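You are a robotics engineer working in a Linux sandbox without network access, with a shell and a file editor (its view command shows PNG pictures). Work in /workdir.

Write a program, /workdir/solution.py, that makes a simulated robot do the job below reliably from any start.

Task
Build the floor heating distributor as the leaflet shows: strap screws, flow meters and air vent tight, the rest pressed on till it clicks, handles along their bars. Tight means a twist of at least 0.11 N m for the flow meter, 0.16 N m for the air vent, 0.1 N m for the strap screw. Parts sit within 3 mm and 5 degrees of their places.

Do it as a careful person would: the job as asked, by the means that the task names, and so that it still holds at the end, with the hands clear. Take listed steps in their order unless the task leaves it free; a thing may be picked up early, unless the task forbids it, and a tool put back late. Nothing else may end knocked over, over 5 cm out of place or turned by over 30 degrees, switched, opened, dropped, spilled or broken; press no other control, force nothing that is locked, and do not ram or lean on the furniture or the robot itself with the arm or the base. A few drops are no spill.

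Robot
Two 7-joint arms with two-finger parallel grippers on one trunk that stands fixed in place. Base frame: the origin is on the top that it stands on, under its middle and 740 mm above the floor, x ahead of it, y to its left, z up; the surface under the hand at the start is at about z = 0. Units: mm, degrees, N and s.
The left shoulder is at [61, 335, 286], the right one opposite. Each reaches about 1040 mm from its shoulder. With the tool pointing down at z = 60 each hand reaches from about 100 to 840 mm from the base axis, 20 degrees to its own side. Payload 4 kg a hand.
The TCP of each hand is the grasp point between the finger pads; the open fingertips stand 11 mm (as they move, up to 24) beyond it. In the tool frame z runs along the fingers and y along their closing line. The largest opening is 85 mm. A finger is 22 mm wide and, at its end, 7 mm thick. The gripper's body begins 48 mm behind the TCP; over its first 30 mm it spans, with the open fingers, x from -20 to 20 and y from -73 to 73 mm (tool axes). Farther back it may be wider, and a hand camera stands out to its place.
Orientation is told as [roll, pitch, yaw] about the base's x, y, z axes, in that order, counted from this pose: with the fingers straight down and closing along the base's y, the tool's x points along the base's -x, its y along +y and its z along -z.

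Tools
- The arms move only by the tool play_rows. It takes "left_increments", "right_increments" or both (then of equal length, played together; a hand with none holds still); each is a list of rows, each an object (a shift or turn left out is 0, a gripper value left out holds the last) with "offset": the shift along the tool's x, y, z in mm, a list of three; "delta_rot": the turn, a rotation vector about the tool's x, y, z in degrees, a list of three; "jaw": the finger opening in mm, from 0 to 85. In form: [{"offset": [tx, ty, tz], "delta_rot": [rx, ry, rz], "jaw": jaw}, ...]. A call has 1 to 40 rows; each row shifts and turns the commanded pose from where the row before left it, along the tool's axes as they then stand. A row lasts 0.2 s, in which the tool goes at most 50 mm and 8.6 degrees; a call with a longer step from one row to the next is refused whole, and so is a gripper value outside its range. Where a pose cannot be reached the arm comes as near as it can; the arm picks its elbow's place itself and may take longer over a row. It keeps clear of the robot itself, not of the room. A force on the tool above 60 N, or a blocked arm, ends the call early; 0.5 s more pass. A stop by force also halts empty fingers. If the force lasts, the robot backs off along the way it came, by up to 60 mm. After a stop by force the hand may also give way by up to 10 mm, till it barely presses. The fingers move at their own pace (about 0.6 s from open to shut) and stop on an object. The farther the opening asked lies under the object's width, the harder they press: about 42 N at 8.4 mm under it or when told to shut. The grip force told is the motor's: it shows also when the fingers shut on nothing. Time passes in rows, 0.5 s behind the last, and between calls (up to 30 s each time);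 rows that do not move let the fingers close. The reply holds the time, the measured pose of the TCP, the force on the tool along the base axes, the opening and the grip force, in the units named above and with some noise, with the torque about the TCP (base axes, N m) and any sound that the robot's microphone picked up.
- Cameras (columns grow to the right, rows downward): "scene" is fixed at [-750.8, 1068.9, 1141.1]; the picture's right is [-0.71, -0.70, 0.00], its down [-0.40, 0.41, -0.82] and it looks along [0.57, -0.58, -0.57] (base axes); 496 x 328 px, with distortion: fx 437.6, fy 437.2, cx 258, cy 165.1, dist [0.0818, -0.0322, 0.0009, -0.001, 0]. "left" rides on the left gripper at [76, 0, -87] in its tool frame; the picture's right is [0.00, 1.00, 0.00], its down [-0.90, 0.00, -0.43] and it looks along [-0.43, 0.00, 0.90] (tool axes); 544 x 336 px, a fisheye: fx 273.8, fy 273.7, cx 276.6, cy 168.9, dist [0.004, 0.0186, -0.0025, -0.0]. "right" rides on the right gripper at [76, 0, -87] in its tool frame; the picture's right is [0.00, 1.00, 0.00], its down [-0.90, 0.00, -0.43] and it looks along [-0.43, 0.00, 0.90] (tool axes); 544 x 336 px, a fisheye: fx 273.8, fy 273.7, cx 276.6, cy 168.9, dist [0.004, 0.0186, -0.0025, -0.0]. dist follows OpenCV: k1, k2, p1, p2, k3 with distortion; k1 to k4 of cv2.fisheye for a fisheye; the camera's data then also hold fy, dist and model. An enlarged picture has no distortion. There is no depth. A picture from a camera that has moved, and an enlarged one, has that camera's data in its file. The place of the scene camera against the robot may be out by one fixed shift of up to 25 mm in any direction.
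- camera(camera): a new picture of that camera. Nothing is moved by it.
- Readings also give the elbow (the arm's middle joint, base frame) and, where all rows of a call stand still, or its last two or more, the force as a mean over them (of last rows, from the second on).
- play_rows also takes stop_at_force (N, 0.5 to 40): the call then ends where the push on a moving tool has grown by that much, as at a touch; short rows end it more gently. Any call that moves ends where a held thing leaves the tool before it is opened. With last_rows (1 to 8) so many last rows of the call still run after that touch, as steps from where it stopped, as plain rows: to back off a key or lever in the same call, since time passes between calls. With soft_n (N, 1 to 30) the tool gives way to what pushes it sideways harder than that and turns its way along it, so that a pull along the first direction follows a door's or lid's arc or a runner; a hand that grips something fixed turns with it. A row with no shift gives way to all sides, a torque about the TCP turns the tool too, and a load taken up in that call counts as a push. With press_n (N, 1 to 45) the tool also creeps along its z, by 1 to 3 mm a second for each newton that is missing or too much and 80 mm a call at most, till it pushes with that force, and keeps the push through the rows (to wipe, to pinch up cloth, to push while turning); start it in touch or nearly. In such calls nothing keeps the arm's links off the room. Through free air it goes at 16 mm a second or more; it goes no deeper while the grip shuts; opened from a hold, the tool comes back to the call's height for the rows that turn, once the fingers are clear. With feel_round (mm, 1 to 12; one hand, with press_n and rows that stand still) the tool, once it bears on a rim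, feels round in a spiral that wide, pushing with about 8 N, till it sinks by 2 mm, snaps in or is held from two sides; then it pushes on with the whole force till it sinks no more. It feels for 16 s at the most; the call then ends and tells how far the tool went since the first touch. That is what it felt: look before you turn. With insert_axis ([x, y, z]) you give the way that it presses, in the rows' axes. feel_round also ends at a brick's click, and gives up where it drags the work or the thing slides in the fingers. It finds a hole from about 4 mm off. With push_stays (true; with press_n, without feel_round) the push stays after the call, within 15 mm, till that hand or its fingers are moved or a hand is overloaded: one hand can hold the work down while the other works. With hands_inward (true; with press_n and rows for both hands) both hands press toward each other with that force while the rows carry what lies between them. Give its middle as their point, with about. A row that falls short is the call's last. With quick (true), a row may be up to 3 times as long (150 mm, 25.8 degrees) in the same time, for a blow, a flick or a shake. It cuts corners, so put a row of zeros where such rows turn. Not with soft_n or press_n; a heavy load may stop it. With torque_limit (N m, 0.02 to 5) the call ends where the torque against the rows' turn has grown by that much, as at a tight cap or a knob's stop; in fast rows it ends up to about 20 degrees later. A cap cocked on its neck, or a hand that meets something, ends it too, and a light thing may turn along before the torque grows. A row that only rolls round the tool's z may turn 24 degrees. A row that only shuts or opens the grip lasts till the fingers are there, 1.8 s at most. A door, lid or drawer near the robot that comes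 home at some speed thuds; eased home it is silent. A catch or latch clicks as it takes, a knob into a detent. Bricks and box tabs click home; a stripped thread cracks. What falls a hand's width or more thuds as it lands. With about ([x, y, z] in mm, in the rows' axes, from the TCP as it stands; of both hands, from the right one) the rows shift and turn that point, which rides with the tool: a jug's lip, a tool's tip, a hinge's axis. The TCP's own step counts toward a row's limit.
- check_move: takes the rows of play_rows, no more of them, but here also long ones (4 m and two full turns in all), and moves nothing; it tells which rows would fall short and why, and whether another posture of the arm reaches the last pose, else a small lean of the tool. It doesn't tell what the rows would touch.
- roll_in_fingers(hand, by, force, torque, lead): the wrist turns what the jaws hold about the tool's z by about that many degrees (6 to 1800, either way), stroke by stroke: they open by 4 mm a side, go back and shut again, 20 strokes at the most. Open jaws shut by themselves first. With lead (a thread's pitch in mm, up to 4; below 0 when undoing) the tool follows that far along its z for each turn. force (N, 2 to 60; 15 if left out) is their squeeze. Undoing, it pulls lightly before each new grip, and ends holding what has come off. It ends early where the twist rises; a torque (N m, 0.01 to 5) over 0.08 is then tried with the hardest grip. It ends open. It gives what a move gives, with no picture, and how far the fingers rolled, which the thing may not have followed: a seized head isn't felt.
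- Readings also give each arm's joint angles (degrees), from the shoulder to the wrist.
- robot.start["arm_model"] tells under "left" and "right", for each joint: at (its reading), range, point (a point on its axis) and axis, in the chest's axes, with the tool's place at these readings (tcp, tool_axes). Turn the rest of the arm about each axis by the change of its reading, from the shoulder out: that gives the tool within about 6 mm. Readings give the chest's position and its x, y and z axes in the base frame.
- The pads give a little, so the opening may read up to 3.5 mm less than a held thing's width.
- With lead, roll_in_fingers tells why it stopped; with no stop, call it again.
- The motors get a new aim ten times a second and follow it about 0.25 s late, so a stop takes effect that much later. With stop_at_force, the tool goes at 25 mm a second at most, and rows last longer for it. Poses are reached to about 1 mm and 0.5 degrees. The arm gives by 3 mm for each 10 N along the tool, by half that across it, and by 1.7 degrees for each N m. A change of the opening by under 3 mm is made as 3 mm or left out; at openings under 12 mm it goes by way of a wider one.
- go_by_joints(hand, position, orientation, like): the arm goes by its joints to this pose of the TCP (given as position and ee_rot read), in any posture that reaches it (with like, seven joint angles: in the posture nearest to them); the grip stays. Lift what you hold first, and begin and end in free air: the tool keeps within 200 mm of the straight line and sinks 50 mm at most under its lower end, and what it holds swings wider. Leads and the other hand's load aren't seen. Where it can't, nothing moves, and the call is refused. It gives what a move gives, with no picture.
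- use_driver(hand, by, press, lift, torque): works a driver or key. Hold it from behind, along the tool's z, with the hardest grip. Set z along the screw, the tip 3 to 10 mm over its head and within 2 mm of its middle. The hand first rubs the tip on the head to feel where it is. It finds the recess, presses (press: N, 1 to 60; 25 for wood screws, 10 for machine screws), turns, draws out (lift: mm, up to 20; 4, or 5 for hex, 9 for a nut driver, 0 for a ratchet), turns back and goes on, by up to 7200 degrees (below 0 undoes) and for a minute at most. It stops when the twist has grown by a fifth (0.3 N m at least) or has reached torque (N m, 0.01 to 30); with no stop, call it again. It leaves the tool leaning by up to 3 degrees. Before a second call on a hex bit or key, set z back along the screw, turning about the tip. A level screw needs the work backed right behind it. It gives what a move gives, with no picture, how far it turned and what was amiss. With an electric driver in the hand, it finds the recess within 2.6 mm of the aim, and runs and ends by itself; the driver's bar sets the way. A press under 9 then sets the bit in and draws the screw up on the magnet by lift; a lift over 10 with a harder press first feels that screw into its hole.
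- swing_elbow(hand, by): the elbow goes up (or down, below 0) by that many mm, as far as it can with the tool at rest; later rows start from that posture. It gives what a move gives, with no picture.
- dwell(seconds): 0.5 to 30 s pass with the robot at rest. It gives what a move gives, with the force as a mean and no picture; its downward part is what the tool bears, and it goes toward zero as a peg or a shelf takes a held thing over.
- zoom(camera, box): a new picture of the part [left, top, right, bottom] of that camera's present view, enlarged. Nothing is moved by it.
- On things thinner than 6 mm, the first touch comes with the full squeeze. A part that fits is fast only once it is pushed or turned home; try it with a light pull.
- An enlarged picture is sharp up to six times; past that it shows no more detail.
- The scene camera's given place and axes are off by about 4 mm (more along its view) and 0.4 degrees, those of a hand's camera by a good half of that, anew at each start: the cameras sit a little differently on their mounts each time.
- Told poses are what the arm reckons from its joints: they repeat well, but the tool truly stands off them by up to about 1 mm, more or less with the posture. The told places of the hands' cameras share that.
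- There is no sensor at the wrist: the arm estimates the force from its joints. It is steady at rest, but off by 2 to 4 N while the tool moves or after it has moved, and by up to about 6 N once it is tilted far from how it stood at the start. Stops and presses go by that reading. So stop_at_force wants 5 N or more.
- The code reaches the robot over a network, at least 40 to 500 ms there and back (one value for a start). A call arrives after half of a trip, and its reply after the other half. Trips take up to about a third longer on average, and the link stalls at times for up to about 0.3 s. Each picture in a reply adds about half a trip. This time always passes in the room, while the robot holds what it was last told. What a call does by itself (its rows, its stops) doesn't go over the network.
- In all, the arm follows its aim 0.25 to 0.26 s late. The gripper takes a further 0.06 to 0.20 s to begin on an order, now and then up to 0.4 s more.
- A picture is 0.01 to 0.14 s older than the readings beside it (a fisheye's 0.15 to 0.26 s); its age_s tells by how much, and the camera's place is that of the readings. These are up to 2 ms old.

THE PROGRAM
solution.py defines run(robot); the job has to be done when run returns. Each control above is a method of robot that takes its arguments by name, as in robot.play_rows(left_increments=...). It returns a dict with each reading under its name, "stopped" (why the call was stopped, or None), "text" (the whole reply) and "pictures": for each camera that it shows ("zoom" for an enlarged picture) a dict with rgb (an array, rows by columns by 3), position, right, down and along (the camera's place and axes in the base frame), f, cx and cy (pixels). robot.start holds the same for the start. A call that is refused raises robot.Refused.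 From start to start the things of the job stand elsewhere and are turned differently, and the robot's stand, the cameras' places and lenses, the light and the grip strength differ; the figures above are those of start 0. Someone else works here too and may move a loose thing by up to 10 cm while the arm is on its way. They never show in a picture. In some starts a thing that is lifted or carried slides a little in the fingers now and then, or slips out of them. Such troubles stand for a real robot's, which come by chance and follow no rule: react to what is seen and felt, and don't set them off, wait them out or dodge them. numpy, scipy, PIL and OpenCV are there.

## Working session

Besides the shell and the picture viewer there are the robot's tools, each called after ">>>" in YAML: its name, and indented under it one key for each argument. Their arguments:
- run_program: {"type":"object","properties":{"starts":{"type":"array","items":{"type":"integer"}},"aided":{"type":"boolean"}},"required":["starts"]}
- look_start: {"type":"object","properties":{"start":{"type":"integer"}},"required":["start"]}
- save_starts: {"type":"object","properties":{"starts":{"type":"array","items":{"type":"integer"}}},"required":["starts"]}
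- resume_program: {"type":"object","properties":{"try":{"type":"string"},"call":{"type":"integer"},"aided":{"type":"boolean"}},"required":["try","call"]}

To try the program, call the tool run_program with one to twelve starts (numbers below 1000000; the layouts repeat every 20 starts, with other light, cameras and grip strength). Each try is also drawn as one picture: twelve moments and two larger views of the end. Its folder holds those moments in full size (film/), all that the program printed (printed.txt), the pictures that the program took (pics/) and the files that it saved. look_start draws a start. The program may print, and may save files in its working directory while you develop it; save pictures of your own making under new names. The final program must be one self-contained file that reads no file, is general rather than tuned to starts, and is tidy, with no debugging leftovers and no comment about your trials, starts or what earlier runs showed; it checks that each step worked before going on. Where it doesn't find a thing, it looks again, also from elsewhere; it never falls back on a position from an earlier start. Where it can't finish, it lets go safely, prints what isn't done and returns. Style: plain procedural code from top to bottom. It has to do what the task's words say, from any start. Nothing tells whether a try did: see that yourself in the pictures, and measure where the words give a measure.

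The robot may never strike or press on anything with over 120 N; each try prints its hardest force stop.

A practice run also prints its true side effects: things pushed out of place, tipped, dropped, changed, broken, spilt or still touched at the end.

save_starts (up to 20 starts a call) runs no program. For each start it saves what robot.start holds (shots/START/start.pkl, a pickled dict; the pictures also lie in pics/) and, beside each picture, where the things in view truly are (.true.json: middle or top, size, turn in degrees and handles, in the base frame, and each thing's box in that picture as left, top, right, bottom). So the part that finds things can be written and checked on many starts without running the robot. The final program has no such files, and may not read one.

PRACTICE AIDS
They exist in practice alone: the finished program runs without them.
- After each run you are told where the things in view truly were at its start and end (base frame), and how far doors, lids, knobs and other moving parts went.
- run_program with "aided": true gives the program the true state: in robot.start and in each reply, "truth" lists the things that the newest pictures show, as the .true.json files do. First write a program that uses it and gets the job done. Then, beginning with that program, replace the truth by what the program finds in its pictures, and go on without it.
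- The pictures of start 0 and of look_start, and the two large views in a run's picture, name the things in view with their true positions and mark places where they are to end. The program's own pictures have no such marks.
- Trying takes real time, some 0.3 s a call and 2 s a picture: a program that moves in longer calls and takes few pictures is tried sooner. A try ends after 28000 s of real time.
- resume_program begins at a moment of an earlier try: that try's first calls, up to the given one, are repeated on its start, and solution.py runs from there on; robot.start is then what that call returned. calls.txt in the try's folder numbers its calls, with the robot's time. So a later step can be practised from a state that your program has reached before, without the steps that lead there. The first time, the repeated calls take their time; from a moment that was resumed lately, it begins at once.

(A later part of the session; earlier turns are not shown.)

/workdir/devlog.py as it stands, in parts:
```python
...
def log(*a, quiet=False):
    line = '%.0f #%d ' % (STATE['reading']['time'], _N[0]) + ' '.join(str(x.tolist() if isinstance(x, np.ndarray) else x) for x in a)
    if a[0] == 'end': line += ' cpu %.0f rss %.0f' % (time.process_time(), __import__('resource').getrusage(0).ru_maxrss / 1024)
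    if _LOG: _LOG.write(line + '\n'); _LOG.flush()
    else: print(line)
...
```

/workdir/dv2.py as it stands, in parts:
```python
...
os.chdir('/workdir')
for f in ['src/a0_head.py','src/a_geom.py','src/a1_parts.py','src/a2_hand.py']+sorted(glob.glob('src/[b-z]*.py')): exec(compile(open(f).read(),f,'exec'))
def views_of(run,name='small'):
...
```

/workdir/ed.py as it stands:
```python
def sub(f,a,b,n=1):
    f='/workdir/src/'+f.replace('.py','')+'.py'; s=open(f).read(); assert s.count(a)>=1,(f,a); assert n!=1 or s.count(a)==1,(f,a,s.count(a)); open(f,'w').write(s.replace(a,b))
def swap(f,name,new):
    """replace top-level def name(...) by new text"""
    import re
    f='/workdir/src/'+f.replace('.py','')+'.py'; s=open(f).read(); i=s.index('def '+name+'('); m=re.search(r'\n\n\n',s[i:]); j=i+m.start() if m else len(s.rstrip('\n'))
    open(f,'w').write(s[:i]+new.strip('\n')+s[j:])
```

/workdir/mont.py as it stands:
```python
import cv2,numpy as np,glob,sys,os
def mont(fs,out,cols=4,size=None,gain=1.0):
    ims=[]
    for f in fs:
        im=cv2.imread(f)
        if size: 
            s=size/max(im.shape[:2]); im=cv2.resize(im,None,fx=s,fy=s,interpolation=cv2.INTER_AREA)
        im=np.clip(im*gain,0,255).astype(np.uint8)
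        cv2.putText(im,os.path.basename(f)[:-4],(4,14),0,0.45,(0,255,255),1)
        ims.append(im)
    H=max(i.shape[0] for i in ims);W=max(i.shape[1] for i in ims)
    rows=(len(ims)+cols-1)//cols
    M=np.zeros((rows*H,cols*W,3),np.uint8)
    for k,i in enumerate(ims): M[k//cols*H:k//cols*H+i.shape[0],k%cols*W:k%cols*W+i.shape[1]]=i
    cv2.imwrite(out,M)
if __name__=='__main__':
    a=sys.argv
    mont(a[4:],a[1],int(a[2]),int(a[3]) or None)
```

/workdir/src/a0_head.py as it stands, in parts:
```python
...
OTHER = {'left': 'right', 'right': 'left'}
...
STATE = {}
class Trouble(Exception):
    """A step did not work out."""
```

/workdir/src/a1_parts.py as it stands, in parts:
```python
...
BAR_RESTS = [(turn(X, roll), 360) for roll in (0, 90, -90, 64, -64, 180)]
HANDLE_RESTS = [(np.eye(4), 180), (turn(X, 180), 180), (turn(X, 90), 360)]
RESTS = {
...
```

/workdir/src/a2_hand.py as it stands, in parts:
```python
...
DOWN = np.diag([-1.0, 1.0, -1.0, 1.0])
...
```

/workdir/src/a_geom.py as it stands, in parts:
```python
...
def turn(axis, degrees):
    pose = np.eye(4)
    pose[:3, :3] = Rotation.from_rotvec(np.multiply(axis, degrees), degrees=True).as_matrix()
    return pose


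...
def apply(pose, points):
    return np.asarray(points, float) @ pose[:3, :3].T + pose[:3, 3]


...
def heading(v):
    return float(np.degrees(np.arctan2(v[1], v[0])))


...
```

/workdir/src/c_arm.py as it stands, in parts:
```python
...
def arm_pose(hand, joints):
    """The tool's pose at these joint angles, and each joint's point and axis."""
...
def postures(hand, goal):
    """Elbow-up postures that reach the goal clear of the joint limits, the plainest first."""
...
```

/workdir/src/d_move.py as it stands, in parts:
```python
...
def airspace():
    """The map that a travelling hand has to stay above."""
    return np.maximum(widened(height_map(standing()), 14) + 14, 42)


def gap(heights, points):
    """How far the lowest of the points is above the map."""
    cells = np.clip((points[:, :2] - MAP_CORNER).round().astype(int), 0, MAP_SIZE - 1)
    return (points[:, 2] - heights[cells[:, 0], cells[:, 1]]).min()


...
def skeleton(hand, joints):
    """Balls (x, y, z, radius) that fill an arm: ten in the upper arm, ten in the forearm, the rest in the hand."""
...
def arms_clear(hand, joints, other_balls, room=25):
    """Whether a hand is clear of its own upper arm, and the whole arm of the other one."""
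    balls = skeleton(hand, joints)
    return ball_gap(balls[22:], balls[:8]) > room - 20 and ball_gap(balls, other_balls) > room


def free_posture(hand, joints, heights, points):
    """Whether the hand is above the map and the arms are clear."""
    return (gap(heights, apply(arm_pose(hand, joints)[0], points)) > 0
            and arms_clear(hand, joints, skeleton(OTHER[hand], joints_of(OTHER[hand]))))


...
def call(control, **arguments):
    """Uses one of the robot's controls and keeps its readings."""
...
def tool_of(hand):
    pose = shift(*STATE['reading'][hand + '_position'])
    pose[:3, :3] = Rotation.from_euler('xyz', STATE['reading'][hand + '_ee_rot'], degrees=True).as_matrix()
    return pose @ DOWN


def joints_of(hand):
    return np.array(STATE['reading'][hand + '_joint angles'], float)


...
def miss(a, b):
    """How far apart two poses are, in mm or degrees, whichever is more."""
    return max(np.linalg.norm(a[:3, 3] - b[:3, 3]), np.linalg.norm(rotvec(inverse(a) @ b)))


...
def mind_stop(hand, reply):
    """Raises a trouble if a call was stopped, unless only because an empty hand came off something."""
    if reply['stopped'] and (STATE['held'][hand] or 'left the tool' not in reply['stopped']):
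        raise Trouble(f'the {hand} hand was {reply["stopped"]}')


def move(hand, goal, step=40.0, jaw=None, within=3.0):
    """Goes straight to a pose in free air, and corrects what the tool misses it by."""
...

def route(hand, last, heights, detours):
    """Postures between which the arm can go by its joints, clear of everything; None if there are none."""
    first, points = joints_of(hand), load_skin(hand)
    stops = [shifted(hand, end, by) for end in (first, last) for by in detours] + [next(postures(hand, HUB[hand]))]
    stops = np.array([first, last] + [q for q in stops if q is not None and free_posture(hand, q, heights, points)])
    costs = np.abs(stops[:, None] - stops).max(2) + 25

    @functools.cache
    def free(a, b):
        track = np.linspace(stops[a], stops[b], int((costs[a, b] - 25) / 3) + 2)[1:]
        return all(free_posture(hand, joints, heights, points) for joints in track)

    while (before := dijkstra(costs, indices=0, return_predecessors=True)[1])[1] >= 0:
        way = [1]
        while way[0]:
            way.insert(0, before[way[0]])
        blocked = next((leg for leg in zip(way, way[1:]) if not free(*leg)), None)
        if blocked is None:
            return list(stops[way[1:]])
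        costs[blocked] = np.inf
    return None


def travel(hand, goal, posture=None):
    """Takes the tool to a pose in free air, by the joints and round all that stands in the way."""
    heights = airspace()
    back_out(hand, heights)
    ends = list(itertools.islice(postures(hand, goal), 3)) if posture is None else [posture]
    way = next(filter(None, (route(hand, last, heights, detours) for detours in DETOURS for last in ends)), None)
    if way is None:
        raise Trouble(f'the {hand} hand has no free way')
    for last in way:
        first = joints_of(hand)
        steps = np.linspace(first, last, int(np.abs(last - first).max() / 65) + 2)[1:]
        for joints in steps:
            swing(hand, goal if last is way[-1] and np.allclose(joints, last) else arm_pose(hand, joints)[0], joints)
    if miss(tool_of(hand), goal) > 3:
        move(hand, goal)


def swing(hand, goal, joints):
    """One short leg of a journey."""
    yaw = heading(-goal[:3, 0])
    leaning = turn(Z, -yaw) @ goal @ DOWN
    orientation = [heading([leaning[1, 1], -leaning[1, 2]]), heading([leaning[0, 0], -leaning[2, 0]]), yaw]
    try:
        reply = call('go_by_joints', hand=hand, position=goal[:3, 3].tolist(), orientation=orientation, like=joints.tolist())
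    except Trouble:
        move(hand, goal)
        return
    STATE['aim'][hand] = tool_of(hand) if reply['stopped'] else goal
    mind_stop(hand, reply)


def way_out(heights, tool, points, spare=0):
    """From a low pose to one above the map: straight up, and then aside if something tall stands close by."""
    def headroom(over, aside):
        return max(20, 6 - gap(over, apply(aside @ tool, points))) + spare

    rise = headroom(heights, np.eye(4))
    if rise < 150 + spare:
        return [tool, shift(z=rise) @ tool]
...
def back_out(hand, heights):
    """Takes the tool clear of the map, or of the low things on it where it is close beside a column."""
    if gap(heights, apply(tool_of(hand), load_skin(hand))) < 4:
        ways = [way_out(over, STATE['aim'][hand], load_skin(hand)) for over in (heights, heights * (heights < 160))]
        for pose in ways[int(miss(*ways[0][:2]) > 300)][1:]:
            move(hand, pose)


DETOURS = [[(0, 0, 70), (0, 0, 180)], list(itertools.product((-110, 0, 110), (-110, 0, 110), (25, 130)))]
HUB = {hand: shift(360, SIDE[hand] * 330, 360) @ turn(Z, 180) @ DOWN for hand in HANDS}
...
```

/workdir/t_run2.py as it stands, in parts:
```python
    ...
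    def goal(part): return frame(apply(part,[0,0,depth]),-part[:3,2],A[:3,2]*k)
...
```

>>> run_program:
  starts: [400,503,505,535,557,558,403,401]
  aided: true

```text
start 400: the program ran to its end; ended at 2359 s after 1050 calls; force stops 1, the hardest at 105 N; side effects: none; picture: runs/045_start400/film.png
truly, at the start (base frame, mm): flow bar middle [175.0, 99.0, 36.0], turned -61.0 degrees; return bar middle [346.0, -275.0, 42.0], turned 0.0 degrees; bracket strap middle [428.0, 118.0, 8.0], turned -110.0 degrees; bracket strap middle [482.0, -115.0, 8.0], turned 8.0 degrees; flow meter middle [241.0, 284.0, 10.0], turned -1.0 degrees; flow meter middle [315.0, 339.0, 10.0], turned 84.0 degrees; flow meter middle [283.0, 422.0, 10.0], turned -78.0 degrees; lock ring middle [444.0, 500.0, 8.0], turned -90.0 degrees; lock ring middle [306.0, 520.0, 8.0], turned -89.0 degrees; lock ring middle [512.0, 243.0, 8.0], turned -26.0 degrees; valve actuator middle [433.0, -357.0, 20.0], turned 13.0 degrees; valve actuator middle [314.0, -391.0, 20.0], turned -123.0 degrees; valve actuator middle [285.0, -467.0, 20.0], turned -40.0 degrees; red valve handle middle [553.0, 415.0, 11.0], turned 56.0 degrees; blue valve handle middle [235.0, -347.0, 11.0], turned 152.0 degrees; strap screw middle [210.0, 392.0, 4.0], turned 113.0 degrees
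truly, at the end (base frame, mm): flow bar middle [175.0, 99.0, 36.0], turned -61.0 degrees; return bar middle [346.0, -275.0, 42.0], turned 0.0 degrees; bracket strap middle [428.0, 118.0, 8.0], turned -110.0 degrees; bracket strap middle [482.0, -115.0, 8.0], turned 8.0 degrees; flow meter middle [241.0, 284.0, 10.0], turned -1.0 degrees; flow meter middle [302.0, 342.0, 10.0], turned 164.0 degrees; flow meter middle [283.0, 422.0, 10.0], turned -78.0 degrees; lock ring middle [349.0, 154.0, 15.0], turned -92.0 degrees; lock ring middle [306.0, 520.0, 8.0], turned -89.0 degrees; lock ring middle [512.0, 243.0, 8.0], turned -26.0 degrees; valve actuator middle [427.0, -336.0, 20.0], turned 104.0 degrees; valve actuator middle [368.0, -484.0, 20.0], turned 170.0 degrees; valve actuator middle [170.0, -583.0, 20.0], turned -135.0 degrees; red valve handle middle [507.0, 78.0, 11.0], turned 86.0 degrees; blue valve handle middle [98.0, -25.0, 9.0], turned 61.0 degrees; strap screw middle [210.0, 392.0, 4.0], turned 113.0 degrees

start 503: the program ran to its end; ended at 3938 s after 2521 calls; force stops 1, the hardest at 72 N; side effects: none; picture: runs/045_start503/film.png
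truly, at the start (base frame, mm): flow bar middle [324.0, 284.0, 42.0], turned 1.0 degrees; return bar middle [346.0, -175.0, 42.0], turned 0.0 degrees; bracket strap middle [609.0, 376.0, 8.0], turned -155.0 degrees; bracket strap middle [577.0, -277.0, 8.0], turned -89.0 degrees; flow meter middle [440.0, 547.0, 10.0], turned 47.0 degrees; flow meter middle [301.0, 623.0, 10.0], turned 76.0 degrees; flow meter middle [485.0, 354.0, 10.0], turned 92.0 degrees; lock ring middle [133.0, 492.0, 8.0], turned -138.0 degrees; lock ring middle [515.0, 552.0, 8.0], turned -90.0 degrees; lock ring middle [335.0, 482.0, 8.0], turned 42.0 degrees; valve actuator middle [198.0, -1.0, 20.0], turned 78.0 degrees; valve actuator middle [184.0, -75.0, 20.0], turned -176.0 degrees; valve actuator middle [279.0, -318.0, 20.0], turned -99.0 degrees; red valve handle middle [252.0, 486.0, 11.0], turned -153.0 degrees; blue valve handle middle [133.0, -61.0, 11.0], turned -69.0 degrees; strap screw middle [533.0, 417.0, 4.0], turned 173.0 degrees
truly, at the end (base frame, mm): flow bar middle [324.0, 284.0, 42.0], turned 1.0 degrees; return bar middle [346.0, -175.0, 42.0], turned 0.0 degrees; bracket strap middle [609.0, 376.0, 8.0], turned -155.0 degrees; bracket strap middle [577.0, -277.0, 8.0], turned -89.0 degrees; flow meter middle [440.0, 547.0, 10.0], turned 47.0 degrees; flow meter middle [301.0, 623.0, 10.0], turned 76.0 degrees; flow meter middle [485.0, 354.0, 10.0], turned 92.0 degrees; lock ring middle [159.0, 1.0, 8.0], turned -89.0 degrees; lock ring middle [515.0, 552.0, 8.0], turned -90.0 degrees; lock ring middle [331.0, 483.0, 8.0], turned 43.0 degrees; valve actuator middle [407.0, -400.0, 20.0], turned 22.0 degrees; valve actuator middle [184.0, -75.0, 20.0],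 turned -176.0 degrees; valve actuator middle [279.0, -318.0, 20.0], turned -99.0 degrees; red valve handle middle [97.0, 112.0, 11.0], turned -124.0 degrees; blue valve handle middle [125.0, 24.0, 9.0], turned 88.0 degrees; strap screw middle [487.0, 57.0, 10.0], turned -179.0 degrees

start 505: the program ran to its end; ended at 1993 s after 1094 calls; force stops 0; side effects: none; picture: runs/045_start505/film.png
truly, at the start (base frame, mm): flow bar middle [346.0, 95.0, 42.0], turned 0.0 degrees; return bar middle [346.0, -375.0, 42.0], turned 0.0 degrees; bracket strap middle [573.0, 237.0, 8.0], turned -72.0 degrees; bracket strap middle [473.0, -178.0, 8.0], turned -21.0 degrees; flow meter middle [152.0, -161.0, 10.0], turned 56.0 degrees; flow meter middle [364.0, 302.0, 10.0], turned 72.0 degrees; flow meter middle [482.0, -79.0, 10.0], turned -112.0 degrees; lock ring middle [317.0, 158.0, 8.0], turned -11.0 degrees; lock ring middle [534.0, 349.0, 8.0], turned -129.0 degrees; lock ring middle [472.0, 0.0, 8.0], turned -41.0 degrees; valve actuator middle [116.0, -84.0, 20.0], turned 161.0 degrees; valve actuator middle [366.0, -571.0, 20.0], turned -66.0 degrees; red valve handle middle [253.0, 340.0, 11.0], turned -11.0 degrees; blue valve handle middle [254.0, -474.0, 11.0], turned -93.0 degrees; strap screw middle [391.0, 180.0, 4.0], turned -20.0 degrees; strap screw middle [346.0, 381.0, 4.0], turned -175.0 degrees
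truly, at the end (base frame, mm): flow bar middle [344.0, 69.0, 34.0], turned 6.0 degrees; return bar middle [346.0, -375.0, 42.0], turned 0.0 degrees; bracket strap middle [573.0, 237.0, 8.0], turned -72.0 degrees; bracket strap middle [473.0, -178.0, 8.0], turned -21.0 degrees; flow meter middle [152.0, -161.0, 10.0], turned 56.0 degrees; flow meter middle [368.0, 300.0, 10.0], turned -4.0 degrees; flow meter middle [486.0, -81.0, 10.0], turned -37.0 degrees; lock ring middle [293.0, 210.0, 8.0], turned 38.0 degrees; lock ring middle [534.0, 349.0, 8.0], turned -129.0 degrees; lock ring middle [472.0, 0.0, 8.0], turned -41.0 degrees; valve actuator middle [44.0, -472.0, 20.0], turned 178.0 degrees; valve actuator middle [626.0, 145.0, 20.0], turned -104.0 degrees; valve actuator middle [366.0, -571.0, 20.0], turned -66.0 degrees; red valve handle middle [358.0, 204.0, 9.0], turned -29.0 degrees; blue valve handle middle [145.0, 39.0, 11.0], turned -104.0 degrees; strap screw middle [436.0, 128.0, 10.0], turned -13.0 degrees

start 535: the program ran to its end; ended at 1443 s after 611 calls; force stops 0; side effects: none; picture: runs/045_start535/film.png
truly, at the start (base frame, mm): flow bar middle [346.0, 395.0, 42.0], turned 0.0 degrees; return bar middle [346.0, -75.0, 42.0], turned 0.0 degrees; bracket strap middle [548.0, 460.0, 8.0], turned -84.0 degrees; bracket strap middle [368.0, -29.0, 8.0], turned 93.0 degrees; flow meter middle [504.0, 562.0, 10.0], turned 65.0 degrees; flow meter middle [535.0, 404.0, 10.0], turned -6.0 degrees; flow meter middle [350.0, 515.0, 10.0], turned 127.0 degrees; lock ring middle [540.0, 620.0, 8.0], turned 175.0 degrees; lock ring middle [196.0, 225.0, 8.0], turned 130.0 degrees; lock ring middle [454.0, 670.0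, 8.0], turned -112.0 degrees; valve actuator middle [391.0, -210.0, 20.0], turned -40.0 degrees; valve actuator middle [99.0, -148.0, 20.0], turned -39.0 degrees; valve actuator middle [131.0, 131.0, 20.0], turned -130.0 degrees; red valve handle middle [274.0, 672.0, 11.0], turned 1.0 degrees; blue valve handle middle [258.0, -198.0, 11.0], turned 56.0 degrees; strap screw middle [281.0, 503.0, 4.0], turned -148.0 degrees
truly, at the end (base frame, mm): flow bar middle [346.0, 395.0, 42.0], turned 0.0 degrees; return bar middle [346.0, -75.0, 42.0], turned 0.0 degrees; bracket strap middle [548.0, 460.0, 8.0], turned -84.0 degrees; bracket strap middle [368.0, -29.0, 8.0], turned 93.0 degrees; flow meter middle [504.0, 562.0, 10.0], turned 65.0 degrees; flow meter middle [536.0, 408.0, 10.0], turned 70.0 degrees; flow meter middle [350.0, 515.0, 10.0], turned 127.0 degrees; lock ring middle [344.0, -207.0, 8.0], turned 100.0 degrees; lock ring middle [196.0, 225.0, 8.0], turned 130.0 degrees; lock ring middle [454.0, 670.0, 8.0], turned -112.0 degrees; valve actuator middle [393.0, -207.0, 20.0], turned 50.0 degrees; valve actuator middle [99.0, -148.0, 20.0], turned -39.0 degrees; valve actuator middle [131.0, 131.0, 20.0], turned -130.0 degrees; red valve handle middle [454.0, 211.0, 11.0], turned 102.0 degrees; blue valve handle middle [253.0, -187.0, 11.0], turned 15.0 degrees; strap screw middle [281.0, 503.0, 4.0], turned -148.0 degrees
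the left hand has no free way

start 557: the program ran to its end; ended at 2420 s after 1252 calls; force stops 1, the hardest at 88 N; side effects: none; picture: runs/045_start557/film.png
truly, at the start (base frame, mm): flow bar middle [346.0, 295.0, 42.0], turned 0.0 degrees; return bar middle [346.0, -175.0, 42.0], turned 0.0 degrees; bracket strap middle [641.0, 400.0, 8.0], turned 144.0 degrees; bracket strap middle [457.0, 45.0, 8.0], turned 154.0 degrees; flow meter middle [137.0, 146.0, 10.0], turned 132.0 degrees; flow meter middle [254.0, 372.0, 10.0], turned 11.0 degrees; flow meter middle [254.0, 610.0, 10.0], turned 114.0 degrees; lock ring middle [527.0, 455.0, 8.0], turned -56.0 degrees; lock ring middle [414.0, 538.0, 8.0], turned 99.0 degrees; lock ring middle [231.0, 513.0, 8.0], turned 97.0 degrees; valve actuator middle [438.0, -326.0, 20.0], turned -134.0 degrees; valve actuator middle [316.0, -305.0, 20.0], turned 21.0 degrees; valve actuator middle [119.0, -141.0, 20.0], turned -176.0 degrees; red valve handle middle [292.0, 472.0, 11.0], turned -56.0 degrees; blue valve handle middle [178.0, -247.0, 11.0], turned 132.0 degrees; strap screw middle [482.0, 208.0, 4.0], turned 99.0 degrees
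truly, at the end (base frame, mm):

start 558: the program ran to its end; ended at 2516 s after 1322 calls; force stops 1, the hardest at 94 N; side effects: none; picture: runs/045_start558/film.png
truly, at the start (base frame, mm): flow bar middle [346.0, 195.0, 42.0], turned 0.0 degrees; return bar middle [346.0, -275.0, 42.0], turned 0.0 degrees; bracket strap middle [468.0, -109.0, 8.0], turned 156.0 degrees; bracket strap middle [187.0, -133.0, 8.0], turned 6.0 degrees; flow meter middle [145.0, 70.0, 10.0], turned -82.0 degrees; flow meter middle [596.0, 252.0, 10.0], turned 160.0 degrees; flow meter middle [244.0, 244.0, 10.0], turned -38.0 degrees; lock ring middle [386.0, 294.0, 8.0], turned 164.0 degrees; lock ring middle [435.0, 466.0, 8.0], turned 21.0 degrees; lock ring middle [224.0, 348.0, 8.0], turned -85.0 degrees; valve actuator middle [292.0, -523.0, 20.0], turned 25.0 degrees; valve actuator middle [219.0, -454.0, 20.0], turned -78.0 degrees; valve actuator middle [492.0, -364.0, 20.0], turned 159.0 degrees; red valve handle middle [179.0, 482.0, 11.0], turned 19.0 degrees; blue valve handle middle [375.0, -433.0, 11.0], turned -97.0 degrees; strap screw middle [134.0, 408.0, 4.0], turned -84.0 degrees
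truly, at the end (base frame, mm):

start 403: the program ran to its end; ended at 3952 s after 2188 calls; force stops 0; side effects: none; picture: runs/045_start403/film.png
truly, at the start (base frame, mm): flow bar middle [324.0, 284.0, 42.0], turned 1.0 degrees; return bar middle [346.0, -175.0, 42.0], turned 0.0 degrees; bracket strap middle [609.0, 376.0, 8.0], turned -155.0 degrees; bracket strap middle [577.0, -277.0, 8.0], turned -89.0 degrees; flow meter middle [440.0, 547.0, 10.0], turned 47.0 degrees; flow meter middle [301.0, 623.0, 10.0], turned 76.0 degrees; flow meter middle [485.0, 354.0, 10.0], turned 92.0 degrees; lock ring middle [133.0, 492.0, 8.0], turned -138.0 degrees; lock ring middle [515.0, 552.0, 8.0], turned -90.0 degrees; lock ring middle [335.0, 482.0, 8.0], turned 42.0 degrees; valve actuator middle [198.0, -1.0, 20.0], turned 78.0 degrees; valve actuator middle [184.0, -75.0, 20.0], turned -176.0 degrees; valve actuator middle [279.0, -318.0, 20.0], turned -99.0 degrees; red valve handle middle [252.0, 486.0, 11.0], turned -153.0 degrees; blue valve handle middle [133.0, -61.0, 11.0], turned -69.0 degrees; strap screw middle [533.0, 417.0, 4.0], turned 173.0 degrees
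truly, at the end (base frame, mm):

start 401: the program ran to its end; ended at 4771 s after 2806 calls; force stops 0; side effects: hm vent cap on the floor; picture: runs/045_start401/film.png
truly, at the start (base frame, mm): flow bar middle [346.0, 395.0, 42.0], turned 0.0 degrees; return bar middle [312.0, -6.0, 31.0], turned 177.0 degrees; bracket strap middle [489.0, 235.0, 8.0], turned 2.0 degrees; bracket strap middle [475.0, 73.0, 8.0], turned -6.0 degrees; flow meter middle [439.0, 335.0, 10.0], turned 86.0 degrees; flow meter middle [353.0, 564.0, 10.0], turned 34.0 degrees; flow meter middle [126.0, 409.0, 10.0], turned -160.0 degrees; lock ring middle [242.0, 621.0, 8.0], turned -128.0 degrees; lock ring middle [321.0, 631.0, 8.0], turned -119.0 degrees; lock ring middle [169.0, 590.0, 8.0], turned -56.0 degrees; valve actuator middle [366.0, -181.0, 20.0], turned 63.0 degrees; valve actuator middle [158.0, 144.0, 20.0], turned -71.0 degrees; valve actuator middle [233.0, -374.0, 20.0], turned 38.0 degrees; red valve handle middle [648.0, 473.0, 11.0], turned -76.0 degrees; blue valve handle middle [270.0, -268.0, 11.0], turned -69.0 degrees; strap screw middle [348.0, 343.0, 4.0], turned -48.0 degrees
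truly, at the end (base frame, mm): flow bar middle [346.0, 395.0, 42.0], turned 0.0 degrees; return bar middle [312.0, -6.0, 31.0], turned 177.0 degrees; bracket strap middle [489.0, 235.0, 8.0], turned 2.0 degrees; bracket strap middle [475.0, 73.0, 8.0], turned -6.0 degrees; flow meter middle [439.0, 335.0, 10.0], turned 86.0 degrees; flow meter middle [353.0, 564.0, 10.0], turned 34.0 degrees; flow meter middle [126.0, 409.0, 10.0], turned -160.0 degrees; lock ring middle [242.0, 621.0, 8.0], turned -128.0 degrees; lock ring middle [318.0, -258.0, 8.0], turned -87.0 degrees; lock ring middle [169.0, 590.0, 8.0], turned -56.0 degrees; valve actuator middle [366.0, -181.0, 20.0], turned 63.0 degrees; valve actuator middle [72.0, 247.0, 20.0], turned 130.0 degrees; valve actuator middle [233.0, -374.0, 20.0], turned 38.0 degrees; red valve handle middle [434.0, -128.0, 11.0], turned 14.0 degrees; blue valve handle middle [259.0, -174.0, 11.0], turned 30.0 degrees; strap screw middle [137.0, -58.0, 10.0], turned -4.0 degrees
```

```bash
cd /workdir; for k in 400 503 557 558; do echo == $k; grep -n -B3 -A1 -E 'force on the tool (rose|went|above|of)|[0-9]+ N' runs/045_start$k/log.txt | cut -c1-230 | head -12; done; grep -h -E 'gains|cal ' runs/045*/log.txt | cut -c1-120
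```

```text
== 400
106-1060 #509   grip left 28.8 of 29
107-1063 #512   hold lock ring moved 0.7 edges 0.79 w 28.8 [-0.8, -0.3, 0.3][0.0, 0.1, -0.0] ERR [0, -1, 1] tilt 0/0
108-1065 #513 no travel the left hand has no free way
109:1087 #518     > play_rows {} stops so far: 1, the hardest at 105 N | stopped in row 10 (left hand): the force on the tool passed its limit at 105 N (the readings are from after the stop)
110:1087 #518 no travel the left hand was stopped in row 10 (left hand): the force on the tool passed its limit at 105 N (the readings are from after the stop); the commanded pose is now the measured one
111:1088 #519     > play_rows {} stops so far: 1, the hardest at 105 N
112:1091 #520     > go_by_joints {'hand': 'left', 'position': [403.2838327440862, 93.70429344172726, 265.4676867407802], 'orientation': [5.631140270678905, 35.97985988965108, -135.8524650399223]} stops so far: 1, the hardest at 10
113:1095 #521     > go_by_joints {'hand': 'left', 'position': [350.39159906730333, -124.96153642476963, 176.72965862602692], 'orientation': [31.77580931805562, 11.12986267548408, -150.96940096297368]} stops so far: 1, the hardest 
114:1100 #522     > go_by_joints {'hand': 'left', 'position': [446.0073480444563, -52.32971803720841, 202.26733668936737], 'orientation': [50.67892411818613, 30.2703211992322, -127.56288919870894]} stops so far: 1, the hardest at 
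115:1104 #523     > go_by_joints {'hand': 'left', 'position': [380.7897366674035, 259.6930491068849, 264.61493910689296], 'orientation': [-0.0050626573763706715, 77.40527103010662, -136.40091008607186]} stops so far: 1, the hardes
116:1106 #524     > go_by_joints {'hand': 'left', 'position': [380.8300677759497, 259.6698745414437, 84.60398542829574], 'orientation': [-2.192426763637497e-15, 77.40640359273507, -136.4005839950157]} stops so far: 1, the hardest 
117-1106 #524 TUMBLE lock ring [381.0, 260.0, 85.0]
== 503
49-398 #256   measure red handle [251.6, 482.4, 10.5] 0.8 0.59 ERR [-1, -1, -1] tilt 0/0
50-404 #259   grip left 53.6 of 53
51-407 #262   hold red handle moved 0.7 edges 0.66 w 53.6 [-0.3, -0.6, 0.8][-0.0, 1.2, -0.0] ERR [0, 0, 0] tilt 0/1
52:425 #268     > go_by_joints {'hand': 'left', 'position': [302.7066746431781, -51.48038240052199, -22.54507190262086], 'orientation': [-10.15055237417812, 32.75300074314265, 43.2679529699256]} stops so far: 1, the hardest at 72 
53:425 #268 no travel the left hand was stopped (left hand): the force on the tool passed its limit at 72 N (the readings are from after the stop); the commanded pose is now the measured one
54:426 #269     > play_rows {} stops so far: 1, the hardest at 72 N
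55:427 #270     > go_by_joints {'hand': 'left', 'position': [243.70079027153332, -34.137480220085536, 175.59408243805547], 'orientation': [-12.183587787188046, 39.99928111757255, 36.43549819705675]} stops so far: 1, the hardest at
56:430 #271     > go_by_joints {'hand': 'left', 'position': [187.64424360235725, 39.46516180424078, 106.52882735595034], 'orientation': [8.168129709990911, 52.373939323142814, 30.84797696989559]} stops so far: 1, the hardest at 72
57:432 #272     > go_by_joints {'hand': 'left', 'position': [160.75885972231805, 57.57450009111592, 109.16750762053627], 'orientation': [-3.32115691585835e-15, 77.46128186823043, 16.69964896549777]} stops so far: 1, the hardest at
58-432 #272 TUMBLE red handle [161.0, 58.0, 109.0]
59:434 #273     > play_rows {} heard: thud | stops so far: 1, the hardest at 72 N
60:438 #274     > go_by_joints {'hand': 'left', 'position': [135.3671529248315, 82.24265158473327, 108.9775102923229], 'orientation': [52.525401822554805, 20.067608494203494, 61.005254756079545]} stops so far: 1, the hardest at 72
== 557
79-700 #368     > play_rows {} left hand out of reach, approached as far as the arm can: row 1 (row 1: the arm would meet the robot's body; short by 8.0 mm and 5.0 degrees)
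80-700 #368 short left [-1.1, -1.1, -15.8] 15.924447614078902 [101.9, 55.8, -4.1, 74.0, 45.0, 117.2, -141.1] [-2.4, 0.4, -3.2]
81-700 #368 no travel the left hand fell short
82:720 #375     > go_by_joints {'hand': 'left', 'position': [180.68782241847674, -221.49955114669984, 53.18662946316749], 'orientation': [-34.97823876294206, 73.77071682293031, 22.08954477953327]} stops so far: 1, the hardest at 8
83:720 #375 no travel the left hand was stopped (left hand): the force on the tool passed its limit at 88 N (the readings are from after the stop); the commanded pose is now the measured one
84:721 #376     > play_rows {} stops so far: 1, the hardest at 88 N
85-721 #376 no travel the left hand has no free way
86:726 #377     > go_by_joints {'hand': 'left', 'position': [213.11149176634316, -240.24207835674463, 190.16011654791885], 'orientation': [-45.134360074530704, 71.42906355679955, 13.395143819922879]} stops so far: 1, the hardest a
87:729 #378     > go_by_joints {'hand': 'left', 'position': [159.92769528299615, -60.22592480687484, 282.2937056767798], 'orientation': [0.0026268702110319913, 68.36820390889827, 27.457110770623636]} stops so far: 1, the hardest a
88:731 #379     > go_by_joints {'hand': 'left', 'position': [159.96742859924623, -60.280907046044746, 102.3029108626644], 'orientation': [-4.720744158901748e-16, 68.37008240342931, 27.455287214325292]} stops so far: 1, the hardest
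89-731 #379 TUMBLE blue handle [160.0, -60.0, 102.0]
90:732 #380     > play_rows {} stops so far: 1, the hardest at 88 N
== 558
173-1388 #710   measure screw [133.9, 408.3, 4.6] 0.6 0.42 ERR [0, 0, 1] tilt 79/79
174-1394 #713   grip left 10.9 of 10.5
175-1396 #716   hold screw moved 1.2 edges 0.75 w 10.9 [-0.5, 0.1, -1.2][-0.0, 0.3, -0.0] ERR [1, 0, 0] tilt 79/79
176:1414 #722     > go_by_joints {'hand': 'left', 'position': [508.10170882170524, 377.0135560490222, -35.94327017107298], 'orientation': [-20.261551938249617, 42.34022564388953, 105.30476368311608]} stops so far: 1, the hardest a
177:1414 #722 no travel the left hand was stopped (left hand): the force on the tool passed its limit at 94 N (the readings are from after the stop); the commanded pose is now the measured one
178:1415 #723     > play_rows {} stops so far: 1, the hardest at 94 N
179:1417 #724     > go_by_joints {'hand': 'left', 'position': [434.21759297530394, 328.3003879484031, 250.14384722658843], 'orientation': [-10.582248191875621, 57.27284998445701, 102.68950550607879]} stops so far: 1, the hardest a
180:1420 #725     > go_by_joints {'hand': 'left', 'position': [371.7885843529922, 339.7878876095345, 151.5647540201055], 'orientation': [20.37215800827658, -2.8675430412824405, 139.05067428146634]} stops so far: 1, the hardest at 
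181:1424 #726     > go_by_joints {'hand': 'left', 'position': [359.9948983618254, 330.00003546445083, 359.99417967602017], 'orientation': [6.089801199017323e-05, 2.5250096379683616e-05, 179.99991111293923]} stops so far: 1, the ha
182:1427 #727     > go_by_joints {'hand': 'left', 'position': [376.6403437427656, 314.6357952757827, 244.4056484782757], 'orientation': [-21.60417764566941, -10.38532736497638, -141.15106944952518]} stops so far: 1, the hardest at
183:1430 #728     > go_by_joints {'hand': 'left', 'position': [367.343055458703, 306.9514899637182, 155.12751004854744], 'orientation': [-45.568602049341315, 24.629352801820573, -118.91099732412792]} stops so far: 1, the hardest a
184:1433 #729     > go_by_joints {'hand': 'left', 'position': [375.77442699789793, 300.10292126310316, 130.3990850573649], 'orientation': [-1.1371196650820026e-15, 79.33023694920823, -75.95863811932975]} stops so far: 1, the harde
0 #0 gains [1.0, 1.28, 1.47] [1.0, 1.04, 1.06]
102 #46 cal right 8 [0.53, 1.0, -5.47] [0.2, 0.23, 0.02] 0.63 [319.3, -39.9, 0.0]
249 #136 cal left 8 [0.87, 1.11, -3.22] [-0.08, 0.02, 0.01] 0.6 [319.5, -40.2, 0.0]
0 #0 gains [1.1, 1.05, 1.0] [1.06, 1.02, 1.0]
107 #51 cal right 8 [-1.19, 1.09, -2.62] [0.01, -0.07, -0.07] 0.6 [320.6, 159.6, 0.0]
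228 #130 cal left 8 [1.84, 1.88, 1.27] [-0.0, 0.37, -0.17] 0.58 [320.1, 159.7, 0.0]
0 #0 gains [1.0, 1.0, 1.06] [1.01, 1.0, 1.01]
98 #47 cal right 8 [2.1, -0.16, 0.89] [-0.42, 0.14, 0.09] 0.59 [320.1, 59.9, 0.0]
226 #126 cal left 8 [-1.64, 1.44, 0.21] [0.03, -0.03, -0.32] 0.6 [319.9, 60.2, 0.0]
0 #0 gains [1.0, 1.14, 1.24] [1.0, 1.02, 1.04]
88 #47 cal right 8 [2.06, -0.76, -5.42] [-0.08, -0.12, 0.15] 0.62 [318.4, 60.1, 0.0]
197 #125 cal left 8 [0.73, -0.26, -0.56] [0.23, 0.04, -0.29] 0.6 [319.4, 60.8, 0.0]
0 #0 gains [1.0, 1.01, 1.04] [2.07, 2.13, 2.26]
90 #48 cal right 8 [0.52, 0.57, 1.49] [-0.09, -0.1, -0.07] 0.65 [319.7, -139.3, 0.0]
212 #140 cal left 8 [-0.06, 0.71, 2.53] [0.05, 0.17, 0.16] 0.62 [320.3, -139.5, 0.0]
0 #0 gains [1.05, 1.03, 1.0] [1.0, 1.14, 1.21]
124 #51 cal right 8 [1.41, 1.26, -0.85] [-0.03, -0.13, -0.02] 0.64 [320.0, 158.9, 0.0]
272 #130 cal left 8 [1.76, -0.55, 0.44] [0.03, 0.07, -0.29] 0.58 [321.3, 159.3, 0.0]
0 #0 gains [1.09, 1.02, 1.0] [1.01, 1.0, 1.0]
92 #47 cal right 8 [-1.39, -1.44, 1.86] [0.07, 0.07, 0.35] 0.6 [319.6, 61.0, 0.0]
208 #125 cal left 8 [1.68, 1.94, -6.23] [-0.09, 0.25, -0.21] 0.6 [318.9, 60.4, 0.0]
0 #0 gains [1.0, 1.01, 1.01] [1.0, 1.02, 1.01]
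90 #46 cal right 8 [2.41, -0.53, 3.87] [0.09, 0.06, -0.05] 0.61 [320.5, -39.7, 0.0]
214 #136 cal left 8 [-1.78, 1.17, -1.84] [0.07, 0.17, 0.02] 0.57 [320.3, -39.7, 0.0]
```

```bash
cd /workdir; for k in 400 503 505 535 557 558 403 401; do echo == $k; grep -E 'RESULT|trouble|FLIP' runs/045_start$k/log.txt | sed -e 's/^[0-9]* //' -e 's/RESULT/R/' -e 's/trouble/T/' | cut -c1-75 | uniq -f1 -c | sed 's/^ *//' | tr '\n' ';' | cut -c1-2200; echo; done
```

```text
== 400
1 #239 R cap ;1 #284 R red handle ERR [0, 0, -1] tilt 0/0;1 #329 T the cap is not where it was;1 #446 R cap ;1 #496 R blue handle ERR [2, -1, 0] tilt 90/127;1 #544 R lock ring ERR [-1, 0, 1] tilt 0/0;1 #584 R thermometer ;1 #627   ends 0.44 0.69 0.69 0.69 FLIP;1 #627 R cap ;1 #674 R red handle ERR [0, 0, -1] tilt 0/3;1 #717 R air vent ;1 #760 R screw ;4 #792 T the blue handle has slipped;1 #955 R actuator ERR [0, 0, 0] tilt 90/90;1 #1005 R cap ;1 #1044 R red handle ERR [0, 0, -1] tilt 0/0;

== 503
1 #227 R cap ;1 #243 T the red handle has slipped;1 #295 R red handle ERR [0, 0, 2] tilt 88/90;1 #304 T the cap has moved;2 #315 T the cap is not where it was;1 #621 R cap ;1 #666 R blue handle ERR [-1, -1, 0] tilt 90/90;1 #711 R lock ring ERR [0, 0, 0] tilt 0/0;1 #816 R thermometer ;1 #856   ends 0.45 0.49 0.49 0.49 FLIP;1 #856 R cap ;1 #904 R red handle ERR [-1, -1, 0] tilt 90/90;1 #924 T the air vent has slipped;1 #979 R air vent ;4 #1255 T the screw is not where it was;1 #2307 R blue handle ERR [-1, 0, 0] tilt 90/90;1 #2353 R actuator ERR [-1, 0, 0] tilt 90/90;2 #2380 T the cap has slipped;1 #2423 T the cap is not where it was;1 #2462 T the cap has slipped;1 #2513 R red handle ERR [0, 0, -1] tilt 0/0;

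== 505
1 #244 R cap ;1 #295 R red handle ERR [0, 0, 0] tilt 90/90;1 #340 R cap ;1 #386 R blue handle ERR [0, 0, 0] tilt 90/90;1 #393 T the lock ring is not where it was;1 #456 R lock ring ERR [1, 1, 0] tilt 0/180;1 #507   ends 0.42 0.68 0.68 0.68 FLIP;1 #507 R thermometer ;1 #717   ends 0.22 0.38 0.38 0.38 FLIP;1 #717 R cap ;1 #764 R red handle ERR [0, 0, 0] tilt 90/90;1 #808 R air vent ;1 #813 T the screw is not where it was;1 #912 R screw ERR [0, 1, 0] tilt 180/180;1 #962 R blue handle ERR [0, 0, -1] tilt 0/0;1 #1007 R actuator ERR [0, 1, 0] tilt 90/90;4 #1015 T there is no room to take the cap;1 #1089 R red handle ERR [0, 1, 0] tilt 90/127;

== 535
1 #243 R cap ;1 #288 R red handle ERR [1, -1, 0] tilt 0/0;1 #339   ends 0.48 0.77 0.77 0.77 FLIP;1 #339 R cap ;1 #384 R blue handle ERR [-1, -1, -1] tilt 0/0;1 #431 R lock ring ERR [0, 0, 0] tilt 0/0;1 #478 R thermometer ;1 #524 R cap ;1 #571 R red handle ERR [1, -1, 0] tilt 0/0;1 #595 T the left hand has no free way;3 #595 T list index out of range;20 #597 T the left hand has no free way;

== 557
1 #236 R cap ;1 #285 R red handle ERR [-1, 1, -1] tilt 0/0;1 #344 R cap ;1 #405 R blue handle ERR [-1, 0, -1] tilt 0/0;1 #451 R lock ring ERR [0, 1, 0] tilt 0/0;1 #494 R thermometer ;1 #501   ends 0.50 0.59 0.59 0.59 FLIP;1 #554 R cap ;1 #602 R red handle ERR [1, 2, 0] tilt 90/90;1 #649 R air vent ;1 #660 T the screw has moved;2 #670 T the screw is not where it was;1 #992 R screw ERR [0, 0, 1] tilt 79/79;1 #1044 R blue handle ERR [0, 1, -1] tilt 0/0;1 #1081 R actuator ;1 #1194 R cap ;1 #1243 R red handle ;

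== 558
1 #242 R cap ;1 #294 R red handle ERR [0, 0, 0] tilt 0/0;1 #343 R cap ;1 #390 R blue handle ERR [0, 0, -1] tilt 0/0;1 #435 R lock ring ERR [1, 0, 0] tilt 90/90;1 #483 R thermometer ;1 #594 R cap ;1 #639 R red handle ERR [0, 1, -1] tilt 0/0;1 #698   ends 0.55 0.43 0.76 0.76 FLIP;1 #698 R air vent ;1 #751 R screw ERR [0, 0, 1] tilt 79/79;1 #796 R blue handle ERR [0, 0, -1] tilt 0/0;1 #843 R actuator ;1 #892 T the cap is not where it was;1 #1186 R cap ;1 #1193 T the red handle is not where it was;1 #1231 T the red handle has slipped;1 #1246   ends 0.22 0.27 0.27 0.27 FLIP;1 #1246 T the red handle is not where it was;1 #1312 R red handle ;

== 403
1 #226 R cap ;1 #272 R red handle ERR [0, 0, -1] tilt 0/0;2 #300 T the cap has slipped;1 #396 R cap ;1 #443 R blue handle ERR [0, 2, 0] tilt 90/90;1 #488 R lock ring ;1 #533   ends 0.47 0.60 0.60 0.60 FLIP;1 #533 R thermometer ;1 #571 R cap ;1 #579 T the red handle is not where it was;1 #654 R red handle ;1 #673 T the fingers met something 45 mm over the air vent;1 #678 T2 the right hand fell short;1 #732 R air vent ;4 #1005 T the screw is not where it was;1 #2049 R blue handle ;1 #2095 R actuator ;1 #2137 R cap ;1 #2185 R red handle ;

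== 401
1 #302 R cap ;1 #352 R red handle ERR [0, 0, -1] tilt 108/127;1 #360 T the cap is not where it was;1 #658 R cap ;1 #704 R blue handle ERR [1, 0, 0] tilt 0/0;1 #753 R lock ring ERR [1, -1, 0] tilt 0/180;1 #807 R thermometer ;4 #828 T the cap has slipped;1 #975 R red handle ERR [2, -1, 0] tilt 90/90;1 #1132 R air vent ;4 #1401 T the screw is not where it was;1 #2340 R blue handle ERR [1, 0, 0] tilt 0/0;1 #2455 R actuator ERR [1, 0, 0] tilt 90/90;1 #2484 T the cap has slipped;1 #2485 T the cap could not be taken;1 #2765 T no cap was found;1 #2765 T list index out of range;1 #2802 R red handle ERR [0, 0, -1] tilt 180/180;
```

```bash
cd /workdir; sed -n '263,270p' runs/045_start503/calls.txt | cut -c1-330; echo; sed -n '513,520p' runs/045_start400/calls.txt | cut -c1-330; echo; sed -n '717,724p' runs/045_start558/calls.txt | cut -c1-330; ls runs/045_start400 | grep -v -E '^[cd][0-9]'; sed -n '265,266p' runs/045_start503/printed.txt
```

```text
263 407.8 s play_rows
264 411.8 s go_by_joints
265 415.8 s go_by_joints
266 418.8 s play_rows
267 421.8 s play_rows
268 424.6 s go_by_joints
269 425.8 s play_rows
270 427.1 s go_by_joints

513 1064.7 s play_rows
514 1071.7 s go_by_joints
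515 1075.7 s go_by_joints
516 1078.5 s play_rows
517 1083.9 s play_rows
518 1086.8 s play_rows
519 1088.4 s play_rows
520 1091.0 s go_by_joints

717 1397.9 s play_rows
718 1400.7 s go_by_joints
719 1404.1 s go_by_joints
720 1407.7 s play_rows
721 1411.6 s play_rows
722 1413.8 s go_by_joints
723 1414.9 s play_rows
724 1416.8 s go_by_joints
cal_left.pkl
cal_right.pkl
calls.txt
film
film.png
log.txt
pics
printed.txt
small.pkl
solution.py
wide.pkl
```

```bash
cd /workdir; grep -n -B14 -A3 -m1 'trouble the left hand has no free way' runs/045_start535/log.txt | cut -c1-260; ls runs/045_start535/film | tail -3; grep -B6 -A4 'fingers met something 45' runs/045_start403/log.txt | cut -c1-260
```

```text
177-1383 #584     > play_rows {} stops so far: 1
178-1383 #584   grip left 53.2 of 53
179-1385 #585     > play_rows {} stops so far: 1
180-1386 #586     > play_rows {} stops so far: 1
181-1386 #587   hold air vent moved 1.7 edges 0.72 w 53.2 [-1.8, -1.1, 1.3][0.0, -1.0, 0.0] 
182-1389 #588     > play_rows {} stops so far: 1
183-1392 #589     > go_by_joints {'hand': 'left', 'position': [114.80549410632943, 484.0560435120136, 256.39442947134853], 'orientation': [-0.1889685138122392, -30.14773341849203, -99.337855279998]} stops so far: 1
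184-1396 #590     > go_by_joints {'hand': 'left', 'position': [499.98604272248264, 270.9201601070837, 207.6524269496242], 'orientation': [29.512392482885012, 10.53304931188124, -141.7078143725492]} stops so far: 1
185-1400 #591     > play_rows {} stops so far: 1
186-1404 #592     > go_by_joints {'hand': 'left', 'position': [165.45800409168874, 36.12648480614672, 302.04561096511503], 'orientation': [0.004793537929734087, 68.64174592061562, 159.4949511365977]} stops so far: 1
187-1406 #593     > go_by_joints {'hand': 'left', 'position': [165.4570822127448, 36.130256641018775, 192.0532402203258], 'orientation': [0.003970509821512584, 68.64102815718088, 159.4938995877451]} stops so far: 1
188-1410 #594     > play_rows {} stops so far: 1
189-1410 #594 TUMBLE air vent [165.0, 36.0, 122.0]
190-1411 #595     > play_rows {} heard: thud | stops so far: 1
191:1411 #595 trouble the left hand has no free way
192-1411 #595 trouble list index out of range
193-1411 #595 trouble list index out of range
194-1411 #595 trouble list index out of range
09_1017s.png
10_1256s.png
11_1443s.png
1402 #661   measure air vent [147.6, 342.9, 16.0] 0.76 0.56 
1402 #661 pick air vent right [148.0, 343.0, 16.0] cost 14.1 tilt 25 False -1
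1419 #669   ends 0.77 0.49 0.53 0.56 
1419 #669   flat 0.58 propped 0.58 [-0.1, 0.1, -0.3] 0.6
1419 #669   measure air vent [146.3, 342.7, 16.0] 0.78 0.58 
1424 #673     > play_rows {'stop_at_force': 8} right hand out of reach, approached as far as the arm can: row 2 (row 2: the arm would meet the robot's body; short by 5.0 mm and 0.0 degrees)
1424 #673 trouble the fingers met something 45 mm over the air vent
1426 #675     > play_rows {} right hand out of reach, approached as far as the arm can: row 1 (row 1: the arm would meet the robot's body; short by 23.0 mm and 0.0 degrees)
1428 #676     > play_rows {} right hand out of reach, approached as far as the arm can: row 1 (row 1: the arm would meet the robot's body; short by 21.0 mm and 0.0 degrees)
1428 #677     > play_rows {} right hand out of reach, approached as far as the arm can: row 1 (row 1: the arm would meet the robot's body; short by 22.0 mm and 0.0 degrees)
1429 #678     > play_rows {} right hand out of reach, approached as far as the arm can: row 1 (row 1: the arm would meet the robot's body; short by 22.0 mm and 0.0 degrees)
```

```bash
cd /workdir; cat > tmp/e.py <<'E'
from ed import *
sub('d_move','''def free_posture(hand, joints, heights, points):
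    """Whether the hand is above the map and the arms are clear."""
    return (gap(heights, apply(arm_pose(hand, joints)[0], points)) > 0
            and arms_clear(hand, joints, skeleton(OTHER[hand], joints_of(OTHER[hand]))))''','''def free_posture(hand, joints, heights, points, room=25):
    """Whether the hand is above the map and the arms are clear."""
    return (gap(heights, apply(arm_pose(hand, joints)[0], points)) > 0
            and arms_clear(hand, joints, skeleton(OTHER[hand], joints_of(OTHER[hand])), room))''')
sub('d_move','def route(hand, last, heights, detours):','def route(hand, last, heights, detours, room):')
sub('d_move','''[q for q in stops if q is not None and free_posture(hand, q, heights, points)])''','''[q for q in stops if q is not None and free_posture(hand, q, heights, points, room)])''')
sub('d_move','''        return all(free_posture(hand, joints, heights, points) for joints in track)''','''        return all(free_posture(hand, joints, heights, points, room) for joints in track)''')
sub('d_move','''    """Postures between which the arm can go by its joints, clear of everything; None if there are none."""''','''    """Postures, a short swing apart, by which the arm can get to the last one clear of everything; or None."""''')
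sub('d_move','''            return list(stops[way[1:]])''','''            return [joints for a, b in zip(way, way[1:])
                    for joints in np.linspace(stops[a], stops[b], int((costs[a, b] - 25) / 65) + 2)[1:]]''')
swap('d_move','travel','''
def travel(hand, goal, posture=None):
    """Takes the tool to a pose in free air, round all that stands in the way; plans anew where the arm strays."""
    heights = airspace()
    ends = list(itertools.islice(postures(hand, goal), 3)) if posture is None else [posture]
    for _ in range(4):
        back_out(hand, heights)
        way = next(filter(None, (route(hand, last, heights, *latitude) for latitude in LATITUDES for last in ends)), None)
        if way and all(swing(hand, arm_pose(hand, joints)[0], joints) for joints in way[:-1]):
            swing(hand, goal, way[-1])
            if miss(tool_of(hand), goal) > 3:
                move(hand, goal)
            return
        if not way:
            break
    raise Trouble(f'the {hand} hand has no free way')
''')
swap('d_move','swing','''
def swing(hand, goal, joints):
    """One short leg of a journey; returns whether it ends in the planned posture."""
    yaw = heading(-goal[:3, 0])
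    leaning = turn(Z, -yaw) @ goal @ DOWN
    orientation = [heading([leaning[1, 1], -leaning[1, 2]]), heading([leaning[0, 0], -leaning[2, 0]]), yaw]
    try:
        reply = call('go_by_joints', hand=hand, position=goal[:3, 3].tolist(), orientation=orientation, like=joints.tolist())
    except Trouble as refusal:  #dev
        log('REFUSED', joints_of(hand).round(), joints.round(), str(refusal)[:200])  #dev
        for pose in [arm_pose(hand, q)[0] for q in np.linspace(joints_of(hand), joints, 5)[1:-1]] + [goal]:  #dev
            move(hand, pose)  #dev
    except Trouble:
        for pose in [arm_pose(hand, q)[0] for q in np.linspace(joints_of(hand), joints, 5)[1:-1]] + [goal]:
            move(hand, pose)
    else:
        STATE['aim'][hand] = tool_of(hand) if reply['stopped'] else goal
        mind_stop(hand, reply)
    log('STRAY', (joints_of(hand) - joints).round(), joints.round()) if np.abs(joints_of(hand) - joints).max() > 8 else 0  #dev
    return np.abs(joints_of(hand) - joints).max() < 15
''')
sub('d_move','''DETOURS = [[(0, 0, 70), (0, 0, 180)], list(itertools.product((-110, 0, 110), (-110, 0, 110), (25, 130)))]''','''# How widely a route is sought: the shifts from its two ends that it may go by, and the room between the arms.
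DETOURS = list(itertools.product((-110, 0, 110), (-110, 0, 110), (25, 130)))
LATITUDES = [([(0, 0, 70), (0, 0, 180)], 25), (DETOURS, 25), (DETOURS, 0)]''')
sub('a1_parts',"HANDLE_RESTS = [(np.eye(4), 180), (turn(X, 180), 180), (turn(X, 90), 360)]","HANDLE_RESTS = [(np.eye(4), 180), (turn(X, 90), 360), (turn(X, 180), 180), (turn(X, 128), 360)]")
E
python tmp/e.py; python mont.py tmp/m.png 4 400 runs/045_start*/d*under*
```

```text
(no output)
```

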